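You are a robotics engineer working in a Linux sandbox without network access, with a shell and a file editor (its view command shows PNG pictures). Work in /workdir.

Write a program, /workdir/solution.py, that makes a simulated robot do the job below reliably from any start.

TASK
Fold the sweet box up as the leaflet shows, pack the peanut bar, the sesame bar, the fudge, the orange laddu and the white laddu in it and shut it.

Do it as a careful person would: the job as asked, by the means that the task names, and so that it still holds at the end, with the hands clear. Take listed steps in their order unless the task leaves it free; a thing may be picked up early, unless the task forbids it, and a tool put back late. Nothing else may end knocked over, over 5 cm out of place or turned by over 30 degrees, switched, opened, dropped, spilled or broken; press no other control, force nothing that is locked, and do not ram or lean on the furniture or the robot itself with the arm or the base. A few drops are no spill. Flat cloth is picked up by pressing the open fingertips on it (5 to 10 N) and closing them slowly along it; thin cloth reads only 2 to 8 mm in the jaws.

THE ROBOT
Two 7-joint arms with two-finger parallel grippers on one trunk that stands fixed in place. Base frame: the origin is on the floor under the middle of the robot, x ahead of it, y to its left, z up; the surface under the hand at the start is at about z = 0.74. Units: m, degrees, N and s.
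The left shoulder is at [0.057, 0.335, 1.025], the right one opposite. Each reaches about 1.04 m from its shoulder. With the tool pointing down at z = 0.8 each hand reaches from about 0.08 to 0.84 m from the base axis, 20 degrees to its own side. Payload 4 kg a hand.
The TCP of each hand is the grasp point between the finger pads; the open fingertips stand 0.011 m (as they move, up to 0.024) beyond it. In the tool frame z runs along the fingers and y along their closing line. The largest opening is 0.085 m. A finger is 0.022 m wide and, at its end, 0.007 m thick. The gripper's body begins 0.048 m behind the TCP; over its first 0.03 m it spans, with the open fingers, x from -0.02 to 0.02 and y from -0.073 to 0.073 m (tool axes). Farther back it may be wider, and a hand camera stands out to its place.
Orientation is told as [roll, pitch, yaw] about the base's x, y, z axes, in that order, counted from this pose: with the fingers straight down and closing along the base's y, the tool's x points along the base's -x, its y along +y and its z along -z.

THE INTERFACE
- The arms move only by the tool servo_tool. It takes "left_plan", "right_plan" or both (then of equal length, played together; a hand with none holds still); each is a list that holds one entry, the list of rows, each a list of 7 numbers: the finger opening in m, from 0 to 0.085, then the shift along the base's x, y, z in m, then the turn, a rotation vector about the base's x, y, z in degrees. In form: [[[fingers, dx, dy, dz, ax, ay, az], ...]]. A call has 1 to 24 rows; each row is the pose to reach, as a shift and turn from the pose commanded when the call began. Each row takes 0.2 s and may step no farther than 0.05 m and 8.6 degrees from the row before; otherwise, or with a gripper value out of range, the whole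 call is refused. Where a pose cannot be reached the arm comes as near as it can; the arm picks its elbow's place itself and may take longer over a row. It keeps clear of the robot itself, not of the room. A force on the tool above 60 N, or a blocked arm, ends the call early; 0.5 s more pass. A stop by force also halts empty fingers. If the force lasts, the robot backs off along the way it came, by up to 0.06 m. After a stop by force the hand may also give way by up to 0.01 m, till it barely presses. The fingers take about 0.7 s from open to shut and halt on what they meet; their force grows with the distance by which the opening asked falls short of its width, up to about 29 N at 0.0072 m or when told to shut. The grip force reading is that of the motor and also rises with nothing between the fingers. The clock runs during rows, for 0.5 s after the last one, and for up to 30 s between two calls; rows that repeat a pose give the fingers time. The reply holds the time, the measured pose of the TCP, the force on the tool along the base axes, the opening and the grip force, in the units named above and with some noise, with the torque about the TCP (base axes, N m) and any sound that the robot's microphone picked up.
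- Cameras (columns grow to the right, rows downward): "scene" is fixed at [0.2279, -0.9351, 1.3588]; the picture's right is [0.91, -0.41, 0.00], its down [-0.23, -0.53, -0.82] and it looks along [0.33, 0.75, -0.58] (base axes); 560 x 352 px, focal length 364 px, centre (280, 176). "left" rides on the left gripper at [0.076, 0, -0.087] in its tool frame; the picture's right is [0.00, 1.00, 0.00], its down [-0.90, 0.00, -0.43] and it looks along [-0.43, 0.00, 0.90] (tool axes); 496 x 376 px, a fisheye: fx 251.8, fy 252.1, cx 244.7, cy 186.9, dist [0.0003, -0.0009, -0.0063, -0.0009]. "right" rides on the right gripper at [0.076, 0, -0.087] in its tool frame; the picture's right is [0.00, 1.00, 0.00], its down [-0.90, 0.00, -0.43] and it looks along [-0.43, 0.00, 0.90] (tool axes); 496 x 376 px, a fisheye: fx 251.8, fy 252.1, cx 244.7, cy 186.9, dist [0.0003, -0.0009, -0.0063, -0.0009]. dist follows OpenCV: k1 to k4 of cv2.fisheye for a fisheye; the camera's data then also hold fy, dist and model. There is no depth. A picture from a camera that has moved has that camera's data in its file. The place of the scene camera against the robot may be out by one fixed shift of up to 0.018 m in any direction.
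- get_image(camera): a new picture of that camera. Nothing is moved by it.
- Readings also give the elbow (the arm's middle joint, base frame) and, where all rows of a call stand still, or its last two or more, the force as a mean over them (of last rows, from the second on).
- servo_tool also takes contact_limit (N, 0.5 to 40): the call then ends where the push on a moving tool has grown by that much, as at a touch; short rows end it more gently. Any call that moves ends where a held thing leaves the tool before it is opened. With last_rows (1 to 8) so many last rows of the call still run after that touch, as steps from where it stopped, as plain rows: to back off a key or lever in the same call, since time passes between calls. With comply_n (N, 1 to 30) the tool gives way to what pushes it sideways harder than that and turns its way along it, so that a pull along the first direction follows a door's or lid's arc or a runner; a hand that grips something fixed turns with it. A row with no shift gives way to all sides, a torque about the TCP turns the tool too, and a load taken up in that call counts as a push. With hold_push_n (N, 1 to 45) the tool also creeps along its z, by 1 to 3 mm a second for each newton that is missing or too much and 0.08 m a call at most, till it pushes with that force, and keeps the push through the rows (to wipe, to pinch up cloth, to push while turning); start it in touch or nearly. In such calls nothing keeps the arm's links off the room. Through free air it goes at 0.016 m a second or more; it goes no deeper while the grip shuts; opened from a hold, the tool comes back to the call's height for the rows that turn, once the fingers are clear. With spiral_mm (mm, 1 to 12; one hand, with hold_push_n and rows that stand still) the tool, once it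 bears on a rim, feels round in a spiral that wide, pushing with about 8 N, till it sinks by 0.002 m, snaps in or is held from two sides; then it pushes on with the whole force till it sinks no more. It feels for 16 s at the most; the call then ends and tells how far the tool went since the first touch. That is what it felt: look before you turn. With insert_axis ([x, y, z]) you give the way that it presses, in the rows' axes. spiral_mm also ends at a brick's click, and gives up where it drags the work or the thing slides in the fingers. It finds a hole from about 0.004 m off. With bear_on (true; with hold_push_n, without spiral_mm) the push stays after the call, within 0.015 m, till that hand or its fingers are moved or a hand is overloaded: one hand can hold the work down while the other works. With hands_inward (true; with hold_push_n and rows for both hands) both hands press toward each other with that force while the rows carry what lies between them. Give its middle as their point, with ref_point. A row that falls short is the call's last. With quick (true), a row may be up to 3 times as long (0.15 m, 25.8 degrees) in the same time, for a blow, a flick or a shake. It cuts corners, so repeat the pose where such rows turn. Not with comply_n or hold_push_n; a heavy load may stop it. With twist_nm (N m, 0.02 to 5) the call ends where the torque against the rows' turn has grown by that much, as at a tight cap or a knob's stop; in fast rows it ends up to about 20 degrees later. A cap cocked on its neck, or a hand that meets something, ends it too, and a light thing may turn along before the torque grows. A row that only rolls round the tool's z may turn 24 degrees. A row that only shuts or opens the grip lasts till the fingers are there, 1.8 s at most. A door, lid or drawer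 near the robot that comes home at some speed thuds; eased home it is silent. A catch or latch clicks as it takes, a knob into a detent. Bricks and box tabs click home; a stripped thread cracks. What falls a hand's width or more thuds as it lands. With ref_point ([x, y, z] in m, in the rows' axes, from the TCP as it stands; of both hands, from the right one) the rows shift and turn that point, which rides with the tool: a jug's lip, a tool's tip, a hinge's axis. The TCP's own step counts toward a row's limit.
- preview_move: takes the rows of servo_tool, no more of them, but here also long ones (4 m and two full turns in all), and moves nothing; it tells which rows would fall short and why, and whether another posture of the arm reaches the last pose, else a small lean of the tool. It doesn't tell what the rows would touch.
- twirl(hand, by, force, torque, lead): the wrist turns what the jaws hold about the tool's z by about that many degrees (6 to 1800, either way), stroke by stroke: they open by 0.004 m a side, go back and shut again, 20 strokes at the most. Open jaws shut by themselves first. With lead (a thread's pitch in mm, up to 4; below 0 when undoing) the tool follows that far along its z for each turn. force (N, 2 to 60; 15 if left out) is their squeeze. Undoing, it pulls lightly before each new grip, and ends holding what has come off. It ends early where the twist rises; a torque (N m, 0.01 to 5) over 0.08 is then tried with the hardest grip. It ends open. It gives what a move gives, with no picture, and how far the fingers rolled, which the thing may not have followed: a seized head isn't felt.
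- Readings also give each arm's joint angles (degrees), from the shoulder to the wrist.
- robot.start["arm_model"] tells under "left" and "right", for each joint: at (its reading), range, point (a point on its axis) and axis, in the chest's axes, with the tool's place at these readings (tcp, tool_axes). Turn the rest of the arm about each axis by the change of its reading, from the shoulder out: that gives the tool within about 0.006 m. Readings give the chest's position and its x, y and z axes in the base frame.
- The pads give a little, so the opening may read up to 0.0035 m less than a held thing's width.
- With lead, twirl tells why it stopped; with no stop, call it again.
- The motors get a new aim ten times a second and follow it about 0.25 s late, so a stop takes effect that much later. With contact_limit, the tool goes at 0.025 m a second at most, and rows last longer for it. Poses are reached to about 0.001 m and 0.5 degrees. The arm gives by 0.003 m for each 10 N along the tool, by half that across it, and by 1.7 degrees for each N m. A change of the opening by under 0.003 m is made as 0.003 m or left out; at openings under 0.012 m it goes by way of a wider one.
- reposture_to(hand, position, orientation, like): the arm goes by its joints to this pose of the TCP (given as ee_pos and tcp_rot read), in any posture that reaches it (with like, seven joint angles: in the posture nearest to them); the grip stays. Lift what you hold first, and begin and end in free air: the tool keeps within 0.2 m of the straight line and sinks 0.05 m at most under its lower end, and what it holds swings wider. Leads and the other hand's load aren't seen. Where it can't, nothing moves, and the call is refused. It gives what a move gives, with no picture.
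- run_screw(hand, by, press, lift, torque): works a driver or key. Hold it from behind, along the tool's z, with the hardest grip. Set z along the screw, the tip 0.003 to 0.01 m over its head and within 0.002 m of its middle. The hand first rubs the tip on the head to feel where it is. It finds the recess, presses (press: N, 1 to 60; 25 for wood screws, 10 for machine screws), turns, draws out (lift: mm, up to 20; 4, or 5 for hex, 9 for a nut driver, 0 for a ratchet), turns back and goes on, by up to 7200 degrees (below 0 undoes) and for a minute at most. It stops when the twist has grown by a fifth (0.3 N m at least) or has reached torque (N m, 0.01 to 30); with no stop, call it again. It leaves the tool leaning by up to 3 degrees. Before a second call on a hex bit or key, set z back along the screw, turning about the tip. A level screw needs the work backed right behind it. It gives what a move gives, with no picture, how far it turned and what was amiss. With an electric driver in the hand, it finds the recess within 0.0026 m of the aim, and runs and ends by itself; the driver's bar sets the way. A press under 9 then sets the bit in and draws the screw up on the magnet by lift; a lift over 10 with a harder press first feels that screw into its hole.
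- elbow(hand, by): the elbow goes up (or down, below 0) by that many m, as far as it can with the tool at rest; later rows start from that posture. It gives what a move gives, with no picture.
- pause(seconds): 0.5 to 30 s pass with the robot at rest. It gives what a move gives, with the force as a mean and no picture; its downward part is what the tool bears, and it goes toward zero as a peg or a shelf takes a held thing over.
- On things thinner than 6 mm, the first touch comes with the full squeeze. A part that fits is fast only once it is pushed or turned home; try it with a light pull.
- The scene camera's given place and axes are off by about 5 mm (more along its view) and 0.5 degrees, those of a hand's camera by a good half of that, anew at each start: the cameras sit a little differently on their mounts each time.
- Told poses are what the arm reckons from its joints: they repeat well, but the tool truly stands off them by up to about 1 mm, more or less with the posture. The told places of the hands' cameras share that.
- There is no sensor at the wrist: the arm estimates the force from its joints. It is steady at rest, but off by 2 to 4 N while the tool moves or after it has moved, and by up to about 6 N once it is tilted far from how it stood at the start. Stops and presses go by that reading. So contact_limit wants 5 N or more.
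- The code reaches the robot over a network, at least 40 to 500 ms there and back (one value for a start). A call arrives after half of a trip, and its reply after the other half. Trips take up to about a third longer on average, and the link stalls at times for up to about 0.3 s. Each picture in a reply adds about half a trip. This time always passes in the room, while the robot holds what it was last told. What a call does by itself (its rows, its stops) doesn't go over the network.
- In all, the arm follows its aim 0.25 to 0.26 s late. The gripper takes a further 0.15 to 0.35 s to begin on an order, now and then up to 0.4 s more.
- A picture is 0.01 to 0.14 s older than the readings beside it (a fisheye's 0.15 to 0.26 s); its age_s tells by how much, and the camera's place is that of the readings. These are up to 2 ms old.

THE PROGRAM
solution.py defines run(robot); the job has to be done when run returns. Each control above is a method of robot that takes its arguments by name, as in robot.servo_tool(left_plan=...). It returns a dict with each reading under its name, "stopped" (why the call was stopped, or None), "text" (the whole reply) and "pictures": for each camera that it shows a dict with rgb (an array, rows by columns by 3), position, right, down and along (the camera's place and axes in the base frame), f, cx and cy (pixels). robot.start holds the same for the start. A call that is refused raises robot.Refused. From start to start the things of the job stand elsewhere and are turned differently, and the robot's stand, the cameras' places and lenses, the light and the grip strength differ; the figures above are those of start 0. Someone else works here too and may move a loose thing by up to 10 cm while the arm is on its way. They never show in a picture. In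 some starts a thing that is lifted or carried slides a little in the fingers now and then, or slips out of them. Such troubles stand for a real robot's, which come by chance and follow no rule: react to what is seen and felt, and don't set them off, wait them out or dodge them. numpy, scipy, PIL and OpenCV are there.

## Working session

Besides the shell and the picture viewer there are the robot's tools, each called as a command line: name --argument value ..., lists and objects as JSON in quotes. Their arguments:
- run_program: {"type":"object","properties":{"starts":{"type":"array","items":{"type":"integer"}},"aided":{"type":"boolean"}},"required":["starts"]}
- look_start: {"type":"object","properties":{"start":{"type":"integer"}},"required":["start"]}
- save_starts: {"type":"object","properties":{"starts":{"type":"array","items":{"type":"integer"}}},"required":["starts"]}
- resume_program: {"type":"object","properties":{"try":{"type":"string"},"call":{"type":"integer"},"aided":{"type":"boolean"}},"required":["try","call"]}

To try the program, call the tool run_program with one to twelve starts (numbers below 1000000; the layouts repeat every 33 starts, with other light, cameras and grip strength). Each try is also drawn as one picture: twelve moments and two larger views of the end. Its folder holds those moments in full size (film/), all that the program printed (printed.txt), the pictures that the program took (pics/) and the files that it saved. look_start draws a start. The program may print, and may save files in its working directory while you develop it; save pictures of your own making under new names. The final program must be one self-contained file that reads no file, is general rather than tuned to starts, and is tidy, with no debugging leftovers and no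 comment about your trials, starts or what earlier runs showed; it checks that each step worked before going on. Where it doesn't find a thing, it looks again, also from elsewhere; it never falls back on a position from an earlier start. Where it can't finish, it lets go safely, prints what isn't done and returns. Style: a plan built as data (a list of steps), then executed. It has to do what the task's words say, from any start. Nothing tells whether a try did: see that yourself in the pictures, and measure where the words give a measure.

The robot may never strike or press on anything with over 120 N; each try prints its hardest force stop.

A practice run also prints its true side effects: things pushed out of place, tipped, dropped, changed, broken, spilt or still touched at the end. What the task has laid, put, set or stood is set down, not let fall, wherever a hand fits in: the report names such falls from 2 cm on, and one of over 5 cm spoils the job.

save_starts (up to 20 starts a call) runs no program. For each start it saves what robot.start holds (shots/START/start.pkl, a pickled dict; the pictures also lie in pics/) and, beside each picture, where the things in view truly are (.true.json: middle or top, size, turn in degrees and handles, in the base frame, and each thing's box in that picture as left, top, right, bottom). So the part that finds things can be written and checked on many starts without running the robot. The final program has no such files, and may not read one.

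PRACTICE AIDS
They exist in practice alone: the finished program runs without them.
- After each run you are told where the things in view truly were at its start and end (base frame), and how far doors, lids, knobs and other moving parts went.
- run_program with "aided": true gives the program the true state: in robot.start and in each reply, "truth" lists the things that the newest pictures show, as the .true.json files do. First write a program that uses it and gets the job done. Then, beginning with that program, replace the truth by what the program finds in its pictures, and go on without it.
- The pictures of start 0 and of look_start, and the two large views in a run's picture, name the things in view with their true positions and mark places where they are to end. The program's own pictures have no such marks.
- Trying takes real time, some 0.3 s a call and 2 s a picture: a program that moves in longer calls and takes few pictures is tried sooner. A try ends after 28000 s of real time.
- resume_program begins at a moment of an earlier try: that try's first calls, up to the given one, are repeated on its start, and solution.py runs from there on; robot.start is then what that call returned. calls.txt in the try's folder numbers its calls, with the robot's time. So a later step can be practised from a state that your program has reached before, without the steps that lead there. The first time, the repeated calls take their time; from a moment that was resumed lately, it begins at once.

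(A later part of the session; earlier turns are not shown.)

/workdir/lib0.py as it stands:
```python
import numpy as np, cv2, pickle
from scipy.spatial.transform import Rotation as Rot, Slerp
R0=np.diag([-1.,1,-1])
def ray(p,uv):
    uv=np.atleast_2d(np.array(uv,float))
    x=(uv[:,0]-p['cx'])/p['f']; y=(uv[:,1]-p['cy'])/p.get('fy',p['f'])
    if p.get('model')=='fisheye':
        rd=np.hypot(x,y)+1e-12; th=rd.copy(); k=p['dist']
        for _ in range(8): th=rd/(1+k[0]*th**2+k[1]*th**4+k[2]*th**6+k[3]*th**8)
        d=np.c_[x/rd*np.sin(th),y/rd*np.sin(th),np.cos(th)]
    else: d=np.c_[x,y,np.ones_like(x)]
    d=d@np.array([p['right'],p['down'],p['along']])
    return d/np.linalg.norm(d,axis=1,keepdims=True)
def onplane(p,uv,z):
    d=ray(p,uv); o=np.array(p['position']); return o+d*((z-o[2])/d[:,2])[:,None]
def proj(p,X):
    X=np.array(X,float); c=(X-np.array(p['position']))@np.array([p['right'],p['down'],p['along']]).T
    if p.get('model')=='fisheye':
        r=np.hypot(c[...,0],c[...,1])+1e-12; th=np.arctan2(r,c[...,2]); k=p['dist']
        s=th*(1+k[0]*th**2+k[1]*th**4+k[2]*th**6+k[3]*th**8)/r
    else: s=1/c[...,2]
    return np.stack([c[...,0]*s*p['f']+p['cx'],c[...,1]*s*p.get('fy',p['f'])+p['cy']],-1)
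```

run_program --starts '[0]' --aided true

```text
start 0: the program ran to its end; ended at 29 s after 27 calls; force stops 0; side effects: none; picture: runs/003_start0/film.png
truly, at the start (base frame, m): sweet box middle [0.576, -0.261, 0.741], turned -168.0 degrees; peanut bar middle [0.748, 0.195, 0.75], turned -121.0 degrees; sweet box inside top [0.576, -0.262, 0.743], turned -168.0 degrees; sesame bar middle [0.549, 0.277, 0.75], turned 161.0 degrees; fudge middle [0.521, 0.137, 0.751], turned 123.0 degrees; orange laddu middle [0.523, 0.026, 0.756], turned -5.0 degrees; white laddu middle [0.687, 0.113, 0.756], turned 163.0 degrees; sweet box front wall middle [0.551, -0.141, 0.741], turned to -0.0 degrees (shut 90.0, open 0.0); sweet box right front ear middle [0.437, -0.165, 0.741], turned to -0.0 degrees (shut 90.0, open 0.0); sweet box wall top middle [0.545, -0.113, 0.741], turned to -0.0 degrees (shut 90.0, open 0.0); sweet box right side middle [0.461, -0.285, 0.741], turned to 0.0 degrees (shut 90.0, open 0.0); sweet box inner wall middle [0.539, -0.085, 0.741], turned to 0.0 degrees (shut 90.0, open 0.0); sweet box left front ear middle [0.666, -0.117, 0.741], turned to -0.0 degrees (shut 90.0, open 0.0); sweet box left side middle [0.691, -0.237, 0.741], turned to 0.0 degrees (shut 90.0, open 0.0); sweet box back wall middle [0.601, -0.38, 0.741], turned to -0.0 degrees (shut 90.0, open 0.0); sweet box right back ear middle [0.486, -0.404, 0.741], turned to 0.0 degrees (shut 90.0, open 0.0)
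truly, at the end (base frame, m): sweet box middle [0.576, -0.261, 0.741], turned -168.0 degrees; peanut bar middle [0.748, 0.195, 0.75], turned -121.0 degrees; sweet box inside top [0.576, -0.262, 0.743], turned -168.0 degrees; sesame bar middle [0.549, 0.277, 0.75], turned 161.0 degrees; fudge middle [0.521, 0.137, 0.751], turned 123.0 degrees; orange laddu middle [0.523, 0.026, 0.756], turned -5.0 degrees; white laddu middle [0.687, 0.113, 0.756], turned 163.0 degrees; leaflet middle [0.891, -0.12, 0.873], turned -92.0 degrees; sweet box left side middle [0.691, -0.237, 0.741], turned to 0.0 degrees (shut 90.0, open 0.0); sweet box left back ear middle [0.715, -0.356, 0.741], turned to 0.0 degrees (shut 90.0, open 0.0); sweet box left front ear middle [0.666, -0.117, 0.741], turned to -0.0 degrees (shut 90.0, open 0.0); sweet box left lid wing middle [0.731, -0.476, 0.741], turned to 0.0 degrees (shut 90.0, open 0.0); sweet box back wall middle [0.601, -0.38, 0.741], turned to -0.0 degrees (shut 90.0, open 0.0); sweet box front wall middle [0.551, -0.141, 0.741], turned to -0.0 degrees (shut 90.0, open 0.0); sweet box wall top middle [0.545, -0.113, 0.741], turned to -0.0 degrees (shut 90.0, open 0.0); sweet box inner wall middle [0.539, -0.085, 0.741], turned to 0.0 degrees (shut 90.0, open 0.0)
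truly, parts that move: sweet box front wall turns from 90 (shut) to 0 (open) degrees: -0 at the start, -0 to -0 on the way, -0 at the end; sweet box right front ear turns from 90 (shut) to 0 (open) degrees: -0 at the start, -0 to -0 on the way, -0 at the end; sweet box wall top turns from 90 (shut) to 0 (open) degrees: -0 at the start, -0 to -0 on the way, -0 at the end; sweet box right side turns from 90 (shut) to 0 (open) degrees: 0 at the start, 0 to 0 on the way, 0 at the end; sweet box inner wall turns from 90 (shut) to 0 (open) degrees: 0 at the start, 0 to 0 on the way, 0 at the end; sweet box left front ear turns from 90 (shut) to 0 (open) degrees: -0 at the start, -0 to -0 on the way, -0 at the end; sweet box left side turns from 90 (shut) to 0 (open) degrees: 0 at the start, 0 to 0 on the way, 0 at the end; sweet box back wall turns from 90 (shut) to 0 (open) degrees: -0 at the start, -0 to -0 on the way, -0 at the end
right_joint angles', 'right_elbow', "right joints allow a turn about the tool's z of", 'chest position', 'chest axes', 'truth', 'pictures'] []
t: 25.5
left_ee_pos: [0.5554, 0.291, 0.9829]
left_tcp_rot: [0.0, 0.0, -0.1]
left_contact_force: [-1.1, -0.6, 0.7]
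left_moment: [0.01, -0.14, 0.05]
left_width: 0.0851
left_gripper_force: 0.0
left_joint angles: [-31.8, 50.6, -78.7, 79.2, 49.3, 88.3, 137.3]
left_elbow: [0.3271, 0.5082, 1.297]
right_ee_pos: [0.855, -0.0891, 0.922]
right_tcp_rot: [0.0, -45.1, -0.3]
right_contact_force: [-0.2, -1.6, 0.1]
right_moment: [0.19, -0.17, 0.14]
right_width: 0.0851
right_gripper_force: 0.0
right_joint angles: [-1.8, 77.4, -85.1, 59.6, 116.5, 69.5, 115.4]
right_elbow: [0.469, -0.3541, 1.1218]
right joints allow a turn about the tool's z of: [320.0, -60.0]
chest position: [-0.0001, -0.0, 1.0247]
chest axes: [[1.0, -0.0001, 0.0], [0.0001, 1.0, 0.0], [0.0, 0.0, 1.0]] ['stopped', 'text', 't', 'left_ee_pos', 'left_tcp_rot', 'left_contact_force', 'left_moment', 'left_width', 'left_gripper_force', 'left_joint angles', 'left_elbow', 'right_ee_pos', 'right_tcp_rot', 'right_contact_force', 'right_moment', 'right_width', 'right_gripper_force', 'right_joint angles', 'right_elbow', "right joints allow a turn about the tool's z of", 'chest position', 'chest axes', 'truth', 'pictures'] []
t: 28.2
left_ee_pos: [0.5554, 0.2909, 0.9828]
left_tcp_rot: [0.0, 0.0, -0.1]
left_contact_force: [-1.2, -0.2, 0.3]
left_moment: [-0.08, -0.14, 0.02]
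left_width: 0.0851
left_gripper_force: 0.1
left_joint angles: [-31.8, 50.6, -78.7, 79.2, 49.3, 88.3, 137.3]
left_elbow: [0.3271, 0.5082, 1.297]
right_ee_pos: [0.8552, -0.2301, 0.9227]
right_tcp_rot: [0.0, -45.1, 0.0]
right_contact_force: [1.7, -1.2, 0.3]
right_moment: [0.05, 0.17, 0.17]
right_width: 0.0851
right_gripper_force: 0.1
right_joint angles: [-19.4, 77.2, -87.6, 71.0, 114.7, 65.3, 120.7]
right_elbow: [0.442, -0.4771, 1.124]
right joints allow a turn about the tool's z of: [330.0, -50.0]
chest position: [-0.0001, -0.0, 1.0247]
chest axes: [[1.0, -0.0002, 0.0], [0.0002, 1.0, 0.0], [0.0, 0.0, 1.0]] ['stopped', 'text', 't', 'left_ee_pos', 'left_tcp_rot', 'left_contact_force', 'left_moment', 'left_width', 'left_gripper_force', 'left_joint angles', 'left_elbow', 'right_ee_pos', 'right_tcp_rot', 'right_contact_force', 'right_moment', 'right_width', 'right_gripper_force', 'right_joint angles', 'right_elbow', "right joints allow a turn about the tool's z of", 'chest position', 'chest axes', 'truth', 'pictures'] []
```

```bash
cd /workdir; ls -R runs/003_start0 | head -60; head -3 runs/003_start0/printed.txt; head -5 runs/003_start0/calls.txt | cut -c1-300; python3 - <<'E'
from lib0 import *
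import glob
o=pickle.load(open(glob.glob('runs/003_start0/**/out.pkl',recursive=True)[0],'rb'))
n=np.array([-0.84,0,0.55]); u=np.array([0.55,0,0.84]); c=np.array([0.891,-0.12,0.873])
print([t for t in o[-1]['truth'] if t['name']=='leaflet'] if isinstance(o[-1]['truth'],list) else o[-1]['truth'])
ims=[r['pictures']['right']['rgb'][::-1,::-1] for r in o[3:]]
M=np.vstack([np.hstack(ims[:3][::-1]),np.hstack(ims[3:])])
cv2.imwrite('tmp/m.png',M[...,::-1])
E
```

```text
runs/003_start0:
calls.txt
film
film.png
out.pkl
pics
printed.txt
solution.py

runs/003_start0/film:
00_0s.png
01_0s.png
02_6s.png
03_6s.png
04_13s.png
05_13s.png
06_20s.png
07_20s.png
08_26s.png
09_26s.png
10_29s.png
11_29s.png

runs/003_start0/pics:
000_left.json
000_left.png
000_right.json
000_right.png
000_scene.json
000_scene.png
003_right.json
003_right.png
007_right.json
007_right.png
010_right.json
010_right.png
014_right.json
014_right.png
017_right.json
017_right.png
021_right.json
021_right.png
024_right.json
024_right.png
028_right.json
028_right.png
031_right.json
031_right.png
['Refused', 'start']
t: 1.6
left_ee_pos: [0.5552, 0.2912, 0.9829]
1 1.6 s servo_tool
2 2.7 s pause
3 2.8 s get_image
4 4.6 s servo_tool
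5 5.6 s pause
[{'name': 'leaflet', 'centre': [0.891, -0.12, 0.873], 'size': [0.42, 0.193, 0.265], 'yaw': -92.0, 'tilt': 0, 'foot_top_z': [0.74, 1.005]}]
```

View /workdir/tmp/m.png

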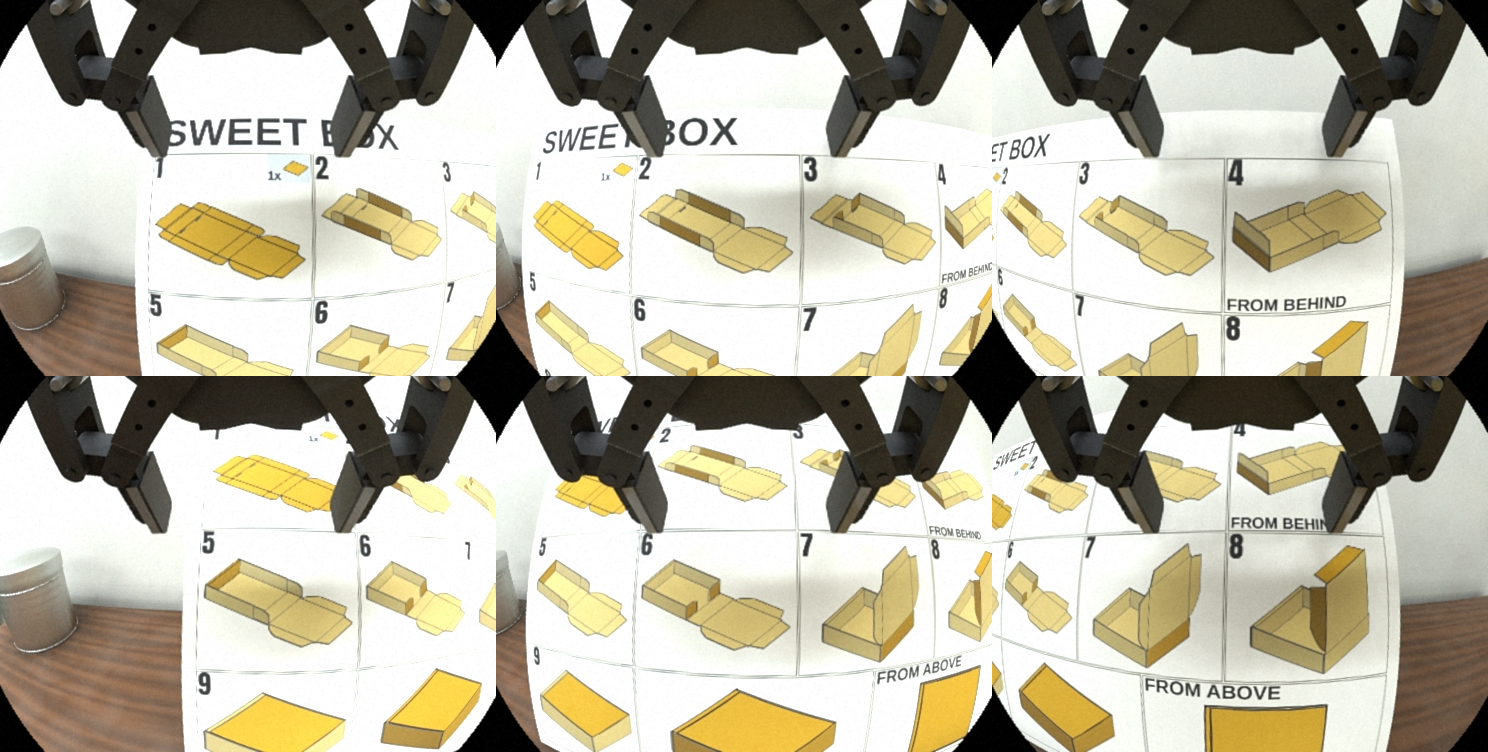

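```bash
cd /workdir; python3 - <<'E'
from lib0 import *
o=pickle.load(open('runs/003_start0/out.pkl','rb'))
a=np.radians(-168); R=np.array([[np.cos(a),-np.sin(a),0],[np.sin(a),np.cos(a),0],[0,0,1]]); c=np.array([0.576,-0.261,0.743])
s=3.0
ims=[]
for k,(y0,y1) in enumerate([(-230,30),(-30,230),(140,400)]):
    Y,X=np.meshgrid(np.arange(y0,y1,1/s),np.arange(-165,165,1/s))
    P=np.stack([X,Y,0*X],-1)/1000@R.T+c
    p=o[k]['pictures']['right']; uv=proj(p,P).astype(np.float32)
    im=cv2.remap(p['rgb'],uv[...,0],uv[...,1],cv2.INTER_CUBIC).copy()
    for y in range(-250,450,50):
        for x in range(-150,151,50):
            q=(int((y-y0)*s),int((x+165)*s)); cv2.drawMarker(im,q,(0,0,255),cv2.MARKER_CROSS,8,1)
            if x==-150: cv2.putText(im,str(y),(q[0]-10,15),0,0.45,(0,255,255),1)
    ims.append(im)
cv2.imwrite('tmp/m.png',np.hstack(ims)[...,::-1])
# leaflet 
ims=[r['pictures']['right']['rgb'][::-1,::-1] for r in o[3:]]
A=[ims[1][150:300,130:310],ims[0][150:300,70:250],ims[0][150:300,230:410],ims[3][150:300,190:370],ims[4][150:300,130:310],ims[5][150:300,230:410]]
A=[cv2.resize(x,None,fx=2.6,fy=2.6,interpolation=cv2.INTER_CUBIC) for x in A]
cv2.imwrite('tmp/m2.png',np.vstack([np.hstack(A[:3]),np.hstack(A[3:])])[...,::-1])
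E
```

```text
(no output)
```

View /workdir/tmp/m.png

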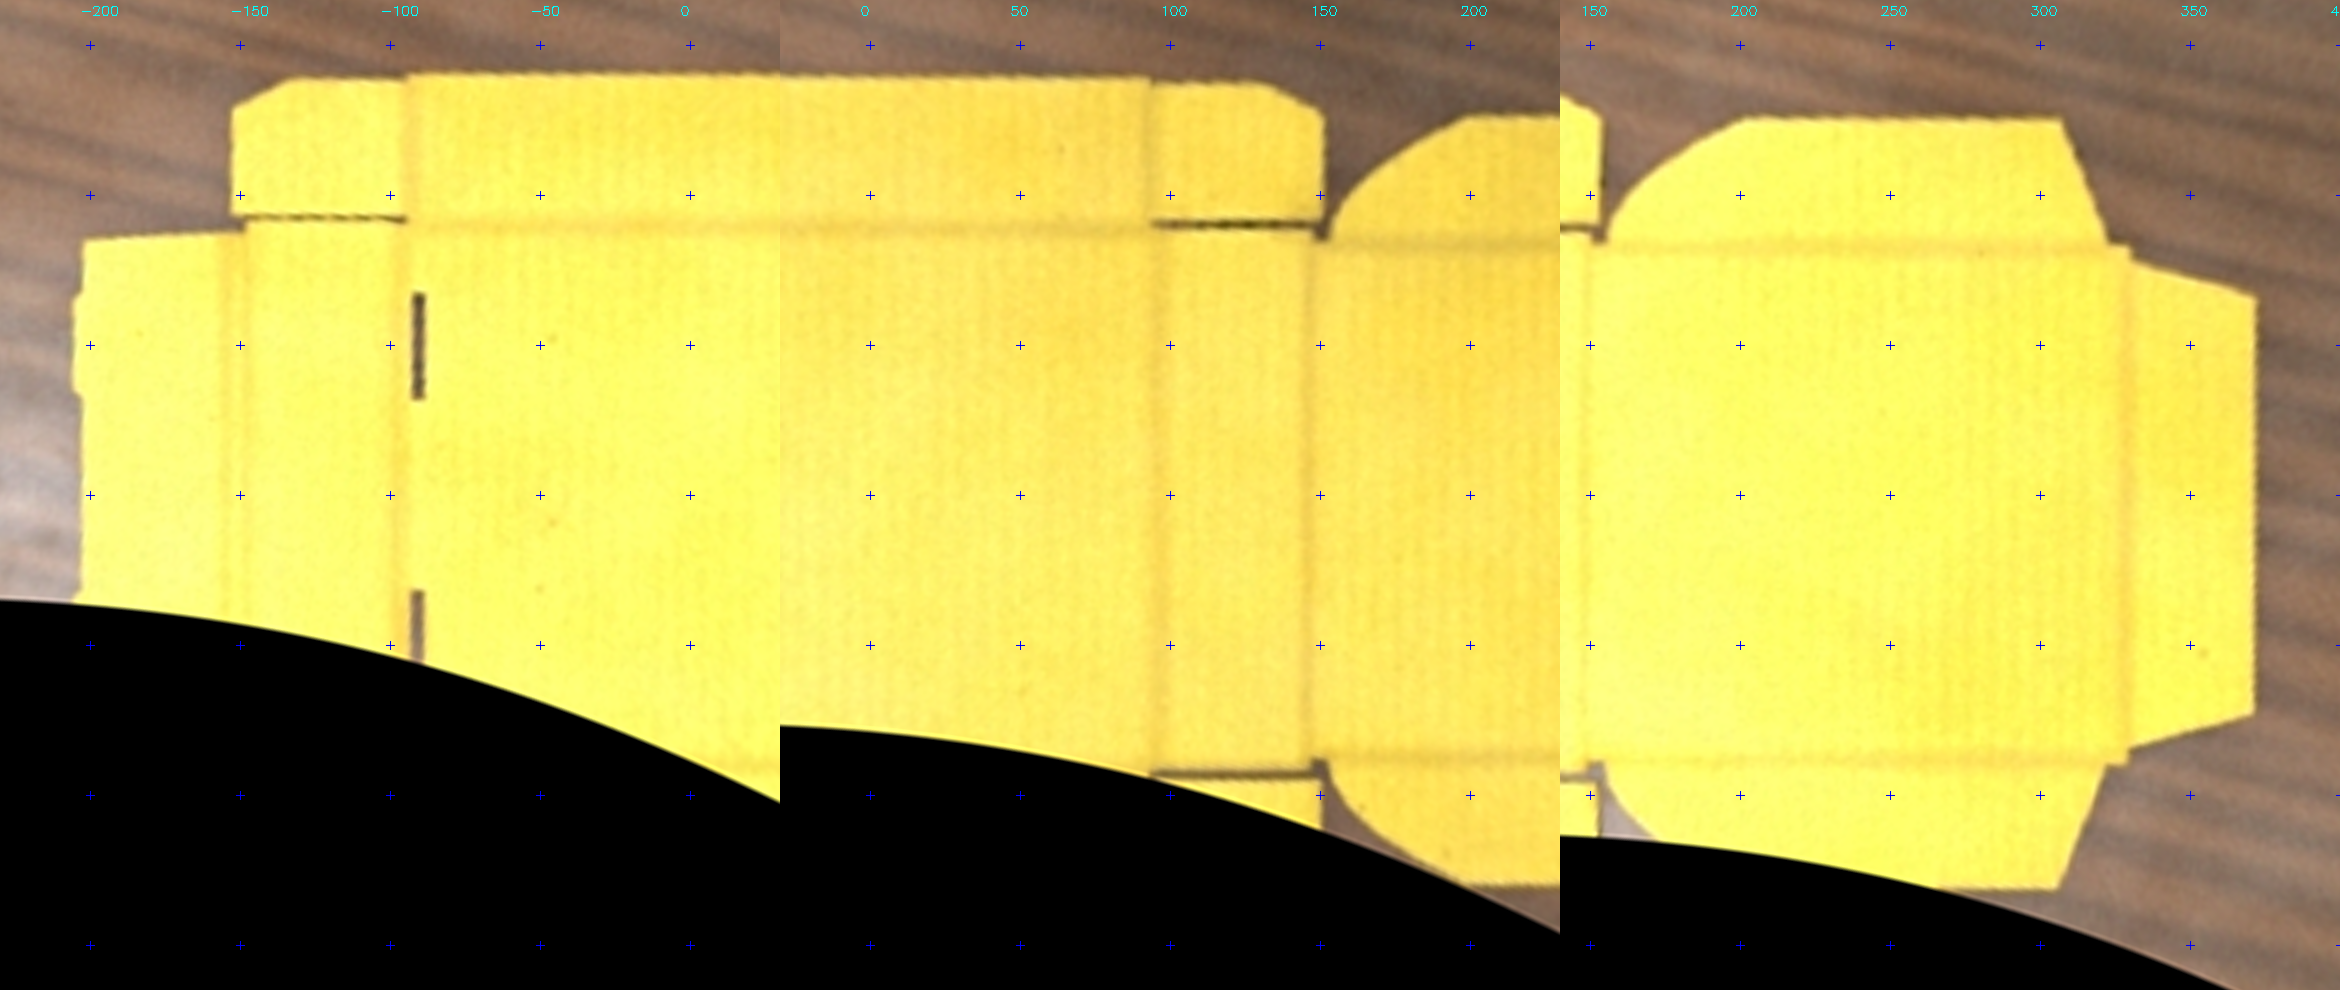

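View /workdir/tmp/m2.png

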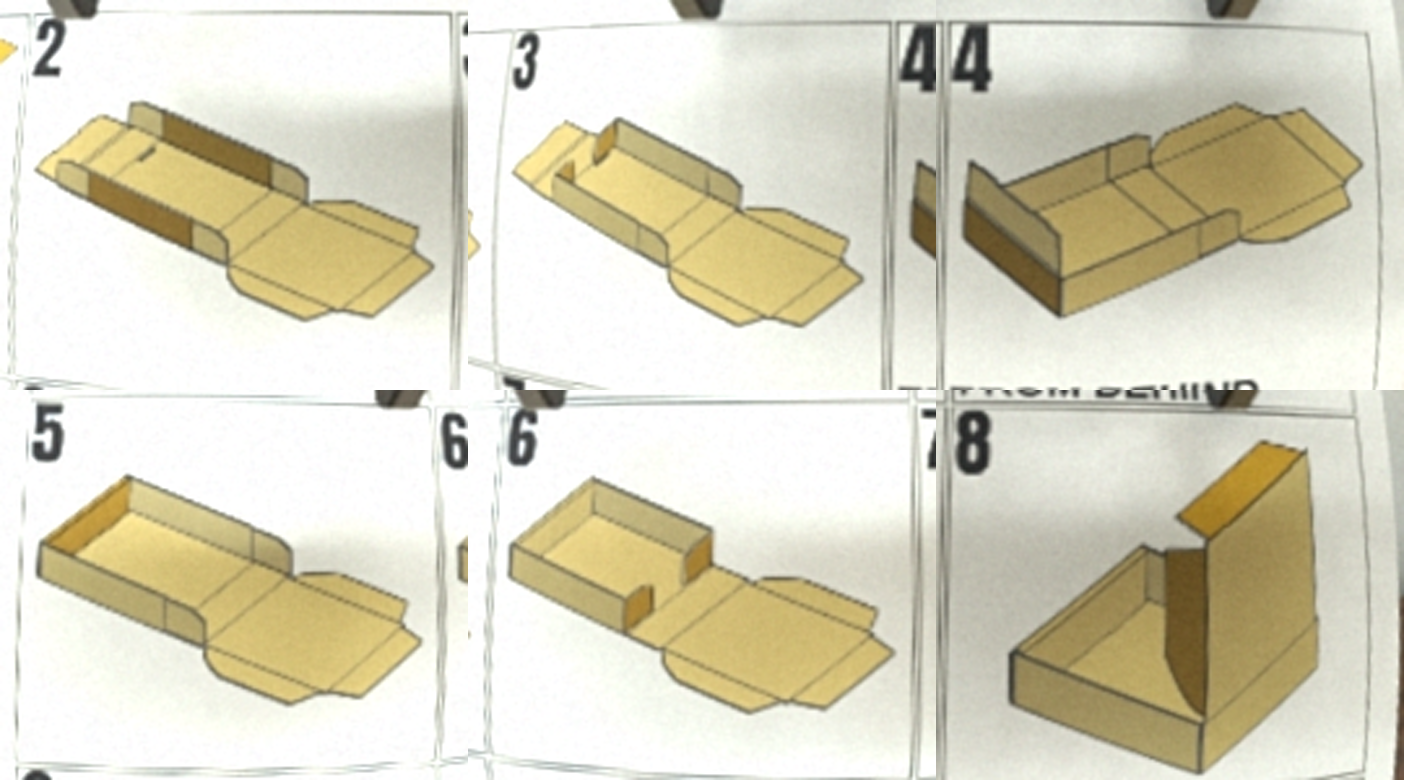

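```bash
cd /workdir
cat > base.py <<'E'
import numpy as np, pickle
from scipy.spatial.transform import Rotation as Rot
R0=np.diag([-1.,1,-1]); HANDS=('left','right')
def rx(a): return Rot.from_euler('x',a,degrees=True).as_matrix()
def ry(a): return Rot.from_euler('y',a,degrees=True).as_matrix()
def rz(a): return Rot.from_euler('z',a,degrees=True).as_matrix()
def sind(a): return np.sin(np.radians(a))
def cosd(a): return np.cos(np.radians(a))
def tipd(w): return np.sqrt(57.5**2-(37-(85.4-w)/2)**2)-33
class X:
    """poses: (x,y,z of tip middle in mm, yaw, leanx, leany, width) in the box frame; lean = where the wrist leans to"""
    def __init__(s,robot,frame=None):
        s.robot=robot; s.r=robot.start; s.out=[]; s.log=open('log.txt','w')
        if frame is None:
            b=[t for t in s.r['truth'] if t['name']=='sweet box'][0]; frame=(*b['centre'][:2],b['yaw']-180)
        s.o=np.array([frame[0],frame[1],0.74]); s.yaw=(frame[2]+180)%360-180; s.F=rz(s.yaw)
        s.cmd={}; s.q={}
        for h in HANDS: s.sync(h)
    def p(s,*a): print(*a,file=s.log,flush=True)
    def meas(s,h): return np.array(s.r[h+'_ee_pos']),Rot.from_euler('xyz',s.r[h+'_tcp_rot'],degrees=True).as_matrix()@R0
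    def toq(s,h,p,R,w):
        Rw=s.F.T@R; z=Rw[:,2]; tip=s.F.T@(p-s.o)*1000+z*tipd(w)
        t=np.degrees(np.arccos(np.clip(-z[2],-1,1))); l=-z[:2]/(np.hypot(*z[:2])+1e-12)*t
        Y=Rot.from_rotvec([-l[1],l[0],0],degrees=True).as_matrix().T@Rw@R0
        yaw=np.degrees(np.arctan2(Y[1,0],Y[0,0])); j=s.r[h+'_joint angles'][6]
        g=(j-135 if h=='right' else 135-j)-s.yaw
        return np.r_[tip,(yaw-g+180)%360-180+g,l,w]
    def fromq(s,q):
        Rw=Rot.from_rotvec([-q[5],q[4],0],degrees=True).as_matrix()@rz(q[3])@R0
        return s.o+s.F@(q[:3]-Rw[:,2]*tipd(q[6]))/1000,s.F@Rw
    def sync(s,h):
        w=s.q[h][6] if h in s.q else min(85,max(0,s.r[h+'_width']*1000))
        if w<1.5: w=0
        s.cmd[h]=s.meas(h); s.q[h]=s.toq(h,*s.cmd[h],w)
    def go(s,left=None,right=None,v=40,tag='',**kw):
        P={h:np.atleast_2d(np.array(p,float)) for h,p in (('left',left),('right',right)) if p is not None}
        n=max(len(p) for p in P.values()); seq={h:[] for h in P}
        for i in range(n):
            A={h:(seq[h][-1] if seq[h] else s.q[h]) for h in P}; B={h:P[h][min(i,len(P[h])-1)] for h in P}
            m=1
            for h in P:
                d=B[h]-A[h]
                m=max(m,np.linalg.norm(d[:3])/v,np.linalg.norm(s.fromq(B[h])[0]-s.fromq(A[h])[0])/0.045,(abs(d[3])+np.hypot(d[4],d[5]))/8.3)
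            m=int(np.ceil(m-1e-6))
            for h in P: seq[h]+=[A[h]+(B[h]-A[h])*(k+1)/m for k in range(m)]
        N=len(seq[h])
        for k in range(0,N,24):
            plans={}
            for h in P:
                p0,Ra=s.cmd[h]; rows=[]
                for q in seq[h][k:k+24]:
                    p,R=s.fromq(q); rows.append([float(x) for x in (np.clip(q[6]/1000,0,0.085),*(p-p0),*Rot.from_matrix(R@Ra.T).as_rotvec(degrees=True))])
                plans[h+'_plan']=[rows]; s.cmd[h]=(p,R); s.q[h]=q
            s.r=s.robot.servo_tool(**plans,**kw)
            s.extra()
            if s.r['stopped']:
                for h in P: s.sync(h)
                break
        s.rep(tag,P)
    def extra(s):
        for l in s.r['text'].split('\n'):
            if not l.startswith(('t:','left_','right_','chest')) and 'joints allow' not in l: s.p('   !!',l)
    def rep(s,tag,P=HANDS):
        o=f"{tag} t={s.r['t']:.0f}"
        for h in HANDS:
            q=s.toq(h,*s.meas(h),s.r[h+'_width']*1000); f=s.F.T@s.r[h+'_contact_force']
            if h in P: o+=f" {h[0].upper()} "+' '.join(f'{x:.1f}' for x in q[:3])+' |'+' '.join(f'{x:.0f}' for x in q[3:6])+f' w{q[6]:.1f}'
            o+=f" f{h[0]}("+' '.join(f'{x:.0f}' for x in f)+')'
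        s.p(o)
    def pic(s,*cams):
        for c in cams:
            r=s.robot.get_image(camera=c); s.out.append(r); s.r={**s.r,**r}
        pickle.dump(s.out,open('out.pkl','wb')); s.truth()
    def truth(s):
        o=[]
        for t in s.r.get('truth',[]):
            if 'now' in t: o.append(''.join(w[0] for w in t['name'].split()[2:])+f"={t['now']:.0f}")
            elif t['name']=='sweet box': o.append('box'+str(np.round(s.F.T@(np.array(t['centre'])-s.o)*1000))+f" y{(t['yaw']-s.yaw)%360-180:.0f} t{t['tilt']}")
        s.p('     T',' '.join(sorted(set(o))))
    def rel(s,h,dx=0,dy=0,dz=0,w=None):
        q=s.q[h].copy(); q[:3]+=[dx,dy,dz]
        if w is not None: q[6]=w
        return q
E
cat > e1.py <<'E'
def run(robot):
    x=X(robot,(0.5762,-0.2606,11.9))
    x.go(left=[-20,110,100,0,0,20,0],right=[-152,-50,100,-90,0,0,0],tag='above')
    x.go(left=[-20,110,15,0,0,20,0],right=[-152,-50,12,-90,0,0,0],tag='low')
    x.go(left=[-20,110,-5,0,0,20,0],v=2,contact_limit=8,tag='hold')
    x.go(left=x.rel('left',dz=-3),tag='press')
    for z in (4,2,1,0,-1,-2,0.5): x.go(right=[-152,-50,z,-90,0,0,0],tag=f'z{z}')
    x.pic('right')
    for a in (-151,-150,-149,-148): x.go(right=[a,-50,0.5,-90,0,0,0],tag=f'x{a}'); x.truth()
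    def arc(a): return [-91.5-49*cosd(a)-7.5,-50,0.5+49*sind(a)-max(0,a-20)*0.2,-90,0,0,0]
    for a0,a1 in ((0,10),(10,30),(30,60),(60,90)):
        x.go(right=[arc(a) for a in np.arange(a0+5,a1+1,5)],tag=f'arc{a1}'); x.truth(); x.pic('right')
    x.go(right=x.rel('right',dx=-60),v=10); x.pic('right','scene')
    robot.pause(seconds=10); x.pic('right')
E
cat > mk.sh <<'E'
#!/bin/bash
cat base.py "$@" > solution.py
E
chmod +x mk.sh; ./mk.sh e1.py
```

```text
(no output)
```

run_program --starts '[0]' --aided true

```text
start 0: the program ran to its end; ended at 37 s after 29 calls; force stops 0; side effects: wj box front is still touched; picture: runs/004_start0/film.png
truly, at the start (base frame, m): sweet box middle [0.576, -0.261, 0.741], turned -168.0 degrees; peanut bar middle [0.748, 0.195, 0.75], turned -121.0 degrees; sweet box inside top [0.576, -0.262, 0.743], turned -168.0 degrees; sesame bar middle [0.549, 0.277, 0.75], turned 161.0 degrees; fudge middle [0.521, 0.137, 0.751], turned 123.0 degrees; orange laddu middle [0.523, 0.026, 0.756], turned -5.0 degrees; white laddu middle [0.687, 0.113, 0.756], turned 163.0 degrees; sweet box front wall middle [0.551, -0.141, 0.741], turned to -0.0 degrees (shut 90.0, open 0.0); sweet box right front ear middle [0.437, -0.165, 0.741], turned to -0.0 degrees (shut 90.0, open 0.0); sweet box wall top middle [0.545, -0.113, 0.741], turned to -0.0 degrees (shut 90.0, open 0.0); sweet box right side middle [0.461, -0.285, 0.741], turned to 0.0 degrees (shut 90.0, open 0.0); sweet box inner wall middle [0.539, -0.085, 0.741], turned to 0.0 degrees (shut 90.0, open 0.0); sweet box left front ear middle [0.666, -0.117, 0.741], turned to -0.0 degrees (shut 90.0, open 0.0); sweet box left side middle [0.691, -0.237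, 0.741], turned to 0.0 degrees (shut 90.0, open 0.0); sweet box back wall middle [0.601, -0.38, 0.741], turned to -0.0 degrees (shut 90.0, open 0.0); sweet box right back ear middle [0.486, -0.404, 0.741], turned to 0.0 degrees (shut 90.0, open 0.0)
truly, at the end (base frame, m): sweet box middle [0.576, -0.261, 0.742], turned -168.0 degrees; peanut bar middle [0.748, 0.195, 0.75], turned -121.0 degrees; sweet box inside top [0.576, -0.263, 0.743], turned -168.0 degrees; sesame bar middle [0.549, 0.277, 0.75], turned 161.0 degrees; fudge middle [0.521, 0.137, 0.751], turned 123.0 degrees; orange laddu middle [0.523, 0.026, 0.756], turned -5.0 degrees; white laddu middle [0.687, 0.113, 0.756], turned 163.0 degrees; sweet box front wall middle [0.551, -0.141, 0.741], turned to -0.0 degrees (shut 90.0, open 0.0); sweet box wall top middle [0.545, -0.113, 0.741], turned to 0.0 degrees (shut 90.0, open 0.0); sweet box inner wall middle [0.539, -0.085, 0.742], turned to -0.0 degrees (shut 90.0, open 0.0); sweet box right side middle [0.461, -0.285, 0.742], turned to -0.0 degrees (shut 90.0, open 0.0); sweet box right front ear middle [0.437, -0.165, 0.742], turned to 0.0 degrees (shut 90.0, open 0.0); sweet box right back ear middle [0.486, -0.404, 0.742], turned to 0.0 degrees (shut 90.0, open 0.0); sweet box left front ear middle [0.666, -0.117, 0.741], turned to 0.0 degrees (shut 90.0, open 0.0); sweet box left side middle [0.691, -0.237, 0.742], turned to -0.0 degrees (shut 90.0, open 0.0); sweet box back wall middle [0.601, -0.381, 0.742], turned to -0.0 degrees (shut 90.0, open 0.0)
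truly, parts that move: sweet box front wall turns from 90 (shut) to 0 (open) degrees: -0 at the start, -0 to -0 on the way, -0 at the end; sweet box right front ear turns from 90 (shut) to 0 (open) degrees: -0 at the start, -0 to -0 on the way, 0 at the end; sweet box wall top turns from 90 (shut) to 0 (open) degrees: -0 at the start, -0 to -0 on the way, 0 at the end; sweet box right side turns from 90 (shut) to 0 (open) degrees: 0 at the start, 0 to 0 on the way, -0 at the end; sweet box inner wall turns from 90 (shut) to 0 (open) degrees: 0 at the start, 0 to 0 on the way, -0 at the end; sweet box left front ear turns from 90 (shut) to 0 (open) degrees: -0 at the start, -0 to -0 on the way, 0 at the end; sweet box left side turns from 90 (shut) to 0 (open) degrees: 0 at the start, 0 to 0 on the way, -0 at the end; sweet box back wall turns from 90 (shut) to 0 (open) degrees: -0 at the start, -0 to -0 on the way, -0 at the end
```

```bash
cd /workdir; cat $(ls -d runs/* | tail -1)/log.txt
```

```text
above t=4 L -19.2 110.7 100.9 |-0 0 20 w0.0 fl(-1 1 -2) R -152.0 -49.5 99.9 |-90 0 0 w0.0 fr(1 -1 0)
low t=6 L -20.2 110.4 15.3 |-0 0 20 w0.0 fl(-0 -1 -1) R -151.7 -50.0 12.5 |-90 0 0 w0.0 fr(-0 -1 -0)
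   !! stopped in row 10 (left hand): the force on the tool changed by as much as was asked; the commanded pose now lies on the row's line, as far along as the tool got
hold t=8 L -20.1 110.0 3.9 |-0 0 20 w0.0 fl(-0 0 3) fr(-0 -0 -0)
press t=9 L -20.0 109.9 3.6 |-0 -0 20 w0.0 fl(-1 1 6) fr(-0 -1 -1)
z4 t=10 fl(-0 1 6) R -151.9 -50.2 4.0 |-90 0 0 w0.0 fr(1 -2 -0)
z2 t=11 fl(-0 1 6) R -151.9 -50.2 2.9 |-90 0 0 w0.0 fr(1 -2 0)
z1 t=11 fl(-1 1 6) R -152.0 -50.2 1.9 |-90 0 0 w0.0 fr(1 -2 0)
z0 t=12 fl(-1 1 6) R -151.9 -50.0 0.9 |-90 0 0 w0.0 fr(1 -2 0)
z-1 t=13 fl(-1 1 6) R -152.2 -50.0 -0.2 |-90 0 0 w0.0 fr(2 -1 1)
z-2 t=14 fl(-1 1 6) R -151.8 -50.2 -0.3 |-90 -0 0 w0.0 fr(2 -1 3)
z0.5 t=14 fl(-1 1 6) R -152.3 -50.1 0.7 |-90 0 0 w0.0 fr(1 -2 0)
     T box[-0. -0.  2.] y0 t0 bw=-0 fw=-0 iw=0 lfe=0 ls=-0 rbe=-0 rfe=0 rs=0 wt=0
x-151 t=15 fl(-1 1 6) R -151.2 -50.7 0.8 |-90 0 0 w0.0 fr(1 -1 -0)
     T box[-0. -0.  2.] y0 t0 bw=-0 fw=-0 iw=0 lfe=0 ls=-0 rbe=-0 rfe=0 rs=0 wt=0
x-150 t=16 fl(-0 1 6) R -149.9 -50.2 1.1 |-90 0 0 w0.0 fr(1 -2 1)
     T box[-0. -0.  2.] y0 t0 bw=-0 fw=-0 iw=0 lfe=0 ls=-0 rbe=-0 rfe=0 rs=0 wt=0
x-149 t=17 fl(-0 1 6) R -148.8 -50.2 1.1 |-90 0 0 w0.0 fr(1 -1 0)
     T box[-0. -0.  2.] y0 t0 bw=-0 fw=-0 iw=0 lfe=0 ls=-0 rbe=-0 rfe=0 rs=0 wt=0
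x-148 t=18 fl(-0 1 6) R -148.1 -50.4 1.7 |-90 0 0 w0.0 fr(0 -2 1)
     T box[-0. -0.  2.] y0 t0 bw=-0 fw=-0 iw=0 lfe=0 ls=-0 rbe=0 rfe=0 rs=-0 wt=0
arc10 t=19 fl(-0 1 6) R -147.5 -50.2 9.5 |-90 0 0 w0.0 fr(0 -1 -1)
     T box[-0. -0.  2.] y0 t0 bw=-0 fw=-0 iw=0 lfe=0 ls=-0 rbe=0 rfe=0 rs=-0 wt=0
     T box[-0. -0.  2.] y0 t0 bw=-0 fw=-0 iw=0 lfe=0 ls=-0 rbe=0 rfe=0 rs=-0 wt=0
arc30 t=20 fl(-0 1 6) R -141.2 -50.3 23.4 |-90 0 0 w0.0 fr(-0 -1 -0)
     T box[-0. -0.  2.] y0 t0 bw=-0 fw=-0 iw=0 lfe=0 ls=-0 rbe=0 rfe=0 rs=-0 wt=0
     T box[-0. -0.  2.] y0 t0 bw=-0 fw=-0 iw=0 lfe=0 ls=-0 rbe=0 rfe=0 rs=-0 wt=0
arc60 t=22 fl(-0 1 6) R -123.6 -50.0 35.4 |-90 0 0 w0.0 fr(-1 -1 -1)
     T box[-0. -0.  2.] y0 t0 bw=-0 fw=-0 iw=0 lfe=0 ls=-0 rbe=0 rfe=0 rs=-0 wt=0
     T box[-0. -0.  2.] y0 t0 bw=-0 fw=-0 iw=0 lfe=0 ls=-0 rbe=0 rfe=0 rs=-0 wt=0
arc90 t=24 fl(-0 1 6) R -99.5 -50.2 35.5 |-90 0 0 w0.0 fr(0 -0 0)
     T box[-0. -0.  2.] y0 t0 bw=-0 fw=-0 iw=0 lfe=0 ls=-0 rbe=0 rfe=0 rs=-0 wt=0
     T box[-0. -0.  2.] y0 t0 bw=-0 fw=-0 iw=0 lfe=0 ls=-0 rbe=0 rfe=0 rs=-0 wt=0
 t=26 fl(-0 1 6) R -159.4 -50.6 36.1 |-90 -0 0 w0.0 fr(-0 -1 0)
     T box[-0. -0.  2.] y0 t0 bw=-0 fw=-0 iw=0 lfe=0 ls=-0 rbe=0 rfe=0 rs=-0 wt=0
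     T box[-0. -0.  2.] y0 t0 bw=-0 fw=-0 iw=-0 lfe=0 ls=-0 rbe=0 rfe=0 rs=-0 wt=0
```

```bash
cd /workdir; cat > show.py <<'E'
import sys,glob,cv2,numpy as np
# show.py run(or -) pattern-or-indices scale cols [crop x0 y0 x1 y1]
r=sorted(glob.glob('runs/*'))[-1] if sys.argv[1]=='-' else glob.glob(f'runs/{sys.argv[1]}*')[0]
fs=[f for f in sorted(glob.glob(r+'/pics/*.png')) if '/000_' not in f]
sel=sys.argv[2]
if sel=='all': pass
elif sel[0].isalpha(): fs=[f for f in fs if sel in f.split('/')[-1]]
elif ':' in sel: fs=eval(f'fs[{sel}]')
else: fs=[fs[int(i)] for i in sel.split(',')]
s=float(sys.argv[3]); c=int(sys.argv[4])
ims=[]
for f in fs:
    im=cv2.imread(f)
    if len(sys.argv)>5:
        x0,y0,x1,y1=map(int,sys.argv[5:9]); im=im[y0:y1,x0:x1]
    im=cv2.resize(im,None,fx=s,fy=s,interpolation=cv2.INTER_CUBIC if s>1 else cv2.INTER_AREA); cv2.putText(im,f.split('/')[-1][:-4],(3,14),0,0.5,(0,0,255),1); ims.append(im)
H=max(i.shape[0] for i in ims); W=max(i.shape[1] for i in ims)
M=np.zeros((H*((len(ims)+c-1)//c),W*c,3),np.uint8)
for k,i in enumerate(ims): M[k//c*H:k//c*H+i.shape[0],k%c*W:k%c*W+i.shape[1]]=i
cv2.imwrite('tmp/m.png',M)
E
python3 show.py - 0,1,5,6 1.2 2
```

```text
(no output)
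```

View /workdir/tmp/m.png

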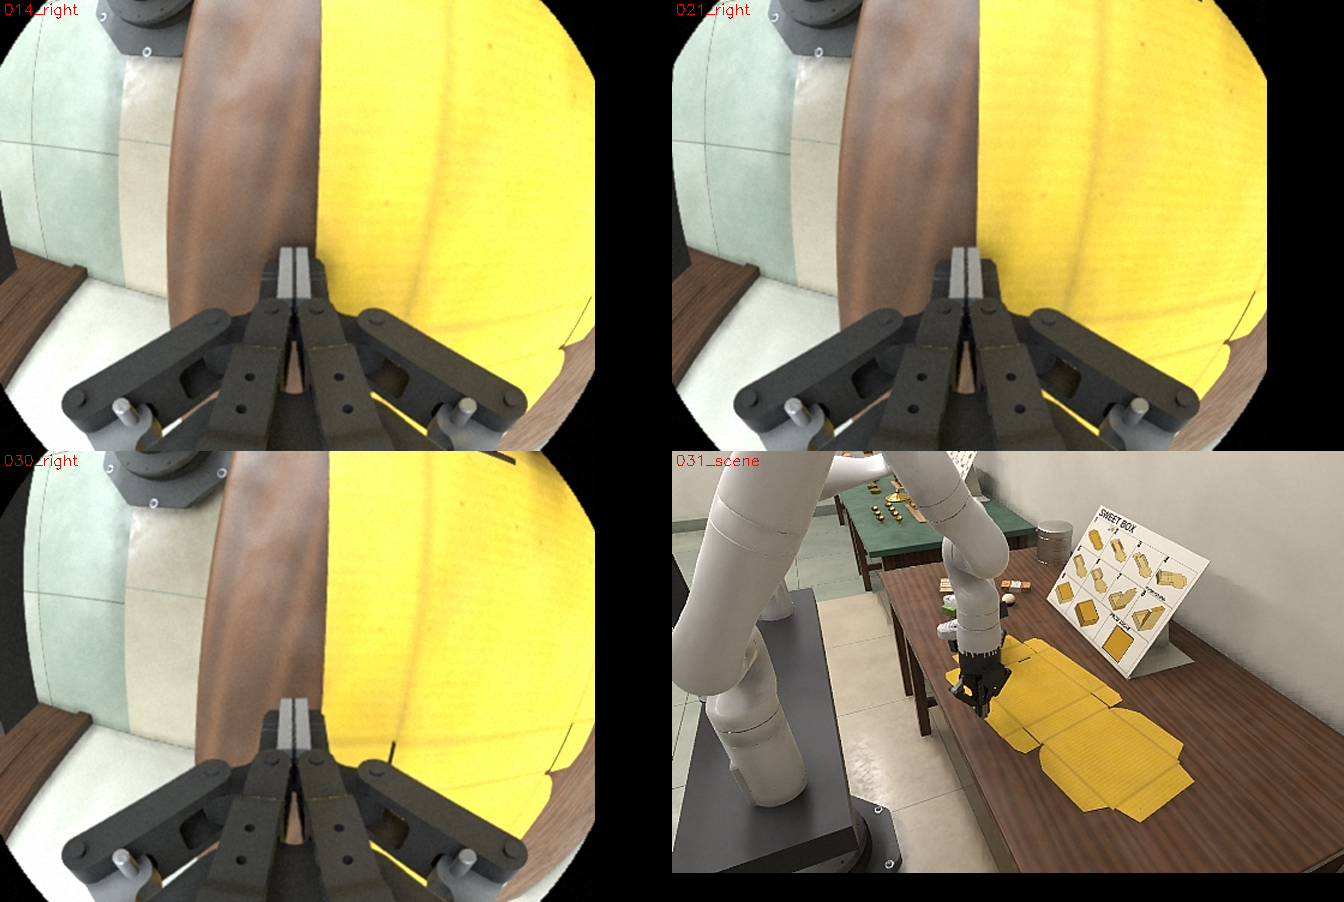

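```bash
cd /workdir; head -12 runs/004_start0/calls.txt | tr '\n' ';'; cat > e1.py <<'E'
def run(robot):
    x=X(robot,(0.5762,-0.2606,11.9))
    x.go(left=x.rel('left',dz=-5),tag='press')
    x.pic('right')
    for a in (-149,-147,-146,-145): x.go(right=[a,-50,-1,-90,0,0,0],tag=f'x{a}'); x.truth()
    def arc(a): return [-91.5-46.5*cosd(a)-7,-50,-1+47*sind(a)-max(0,a-20)*0.2,-90,0,0,0]
    for a0,a1 in ((0,10),(10,30),(30,60),(60,90)):
        x.go(right=[arc(a) for a in np.arange(a0+5,a1+1,5)],tag=f'arc{a1}'); x.truth(); x.pic('right')
    x.go(right=x.rel('right',dx=-60),v=10); x.pic('right')
    x.r=robot.pause(seconds=10); x.truth()
E
./mk.sh e1.py
```

```text
1 3.7 s servo_tool;2 5.7 s servo_tool;3 8.1 s servo_tool;4 8.9 s servo_tool;5 9.8 s servo_tool;6 10.6 s servo_tool;7 11.4 s servo_tool;8 12.2 s servo_tool;9 13.0 s servo_tool;10 13.7 s servo_tool;11 14.5 s servo_tool;12 14.6 s get_image;
```

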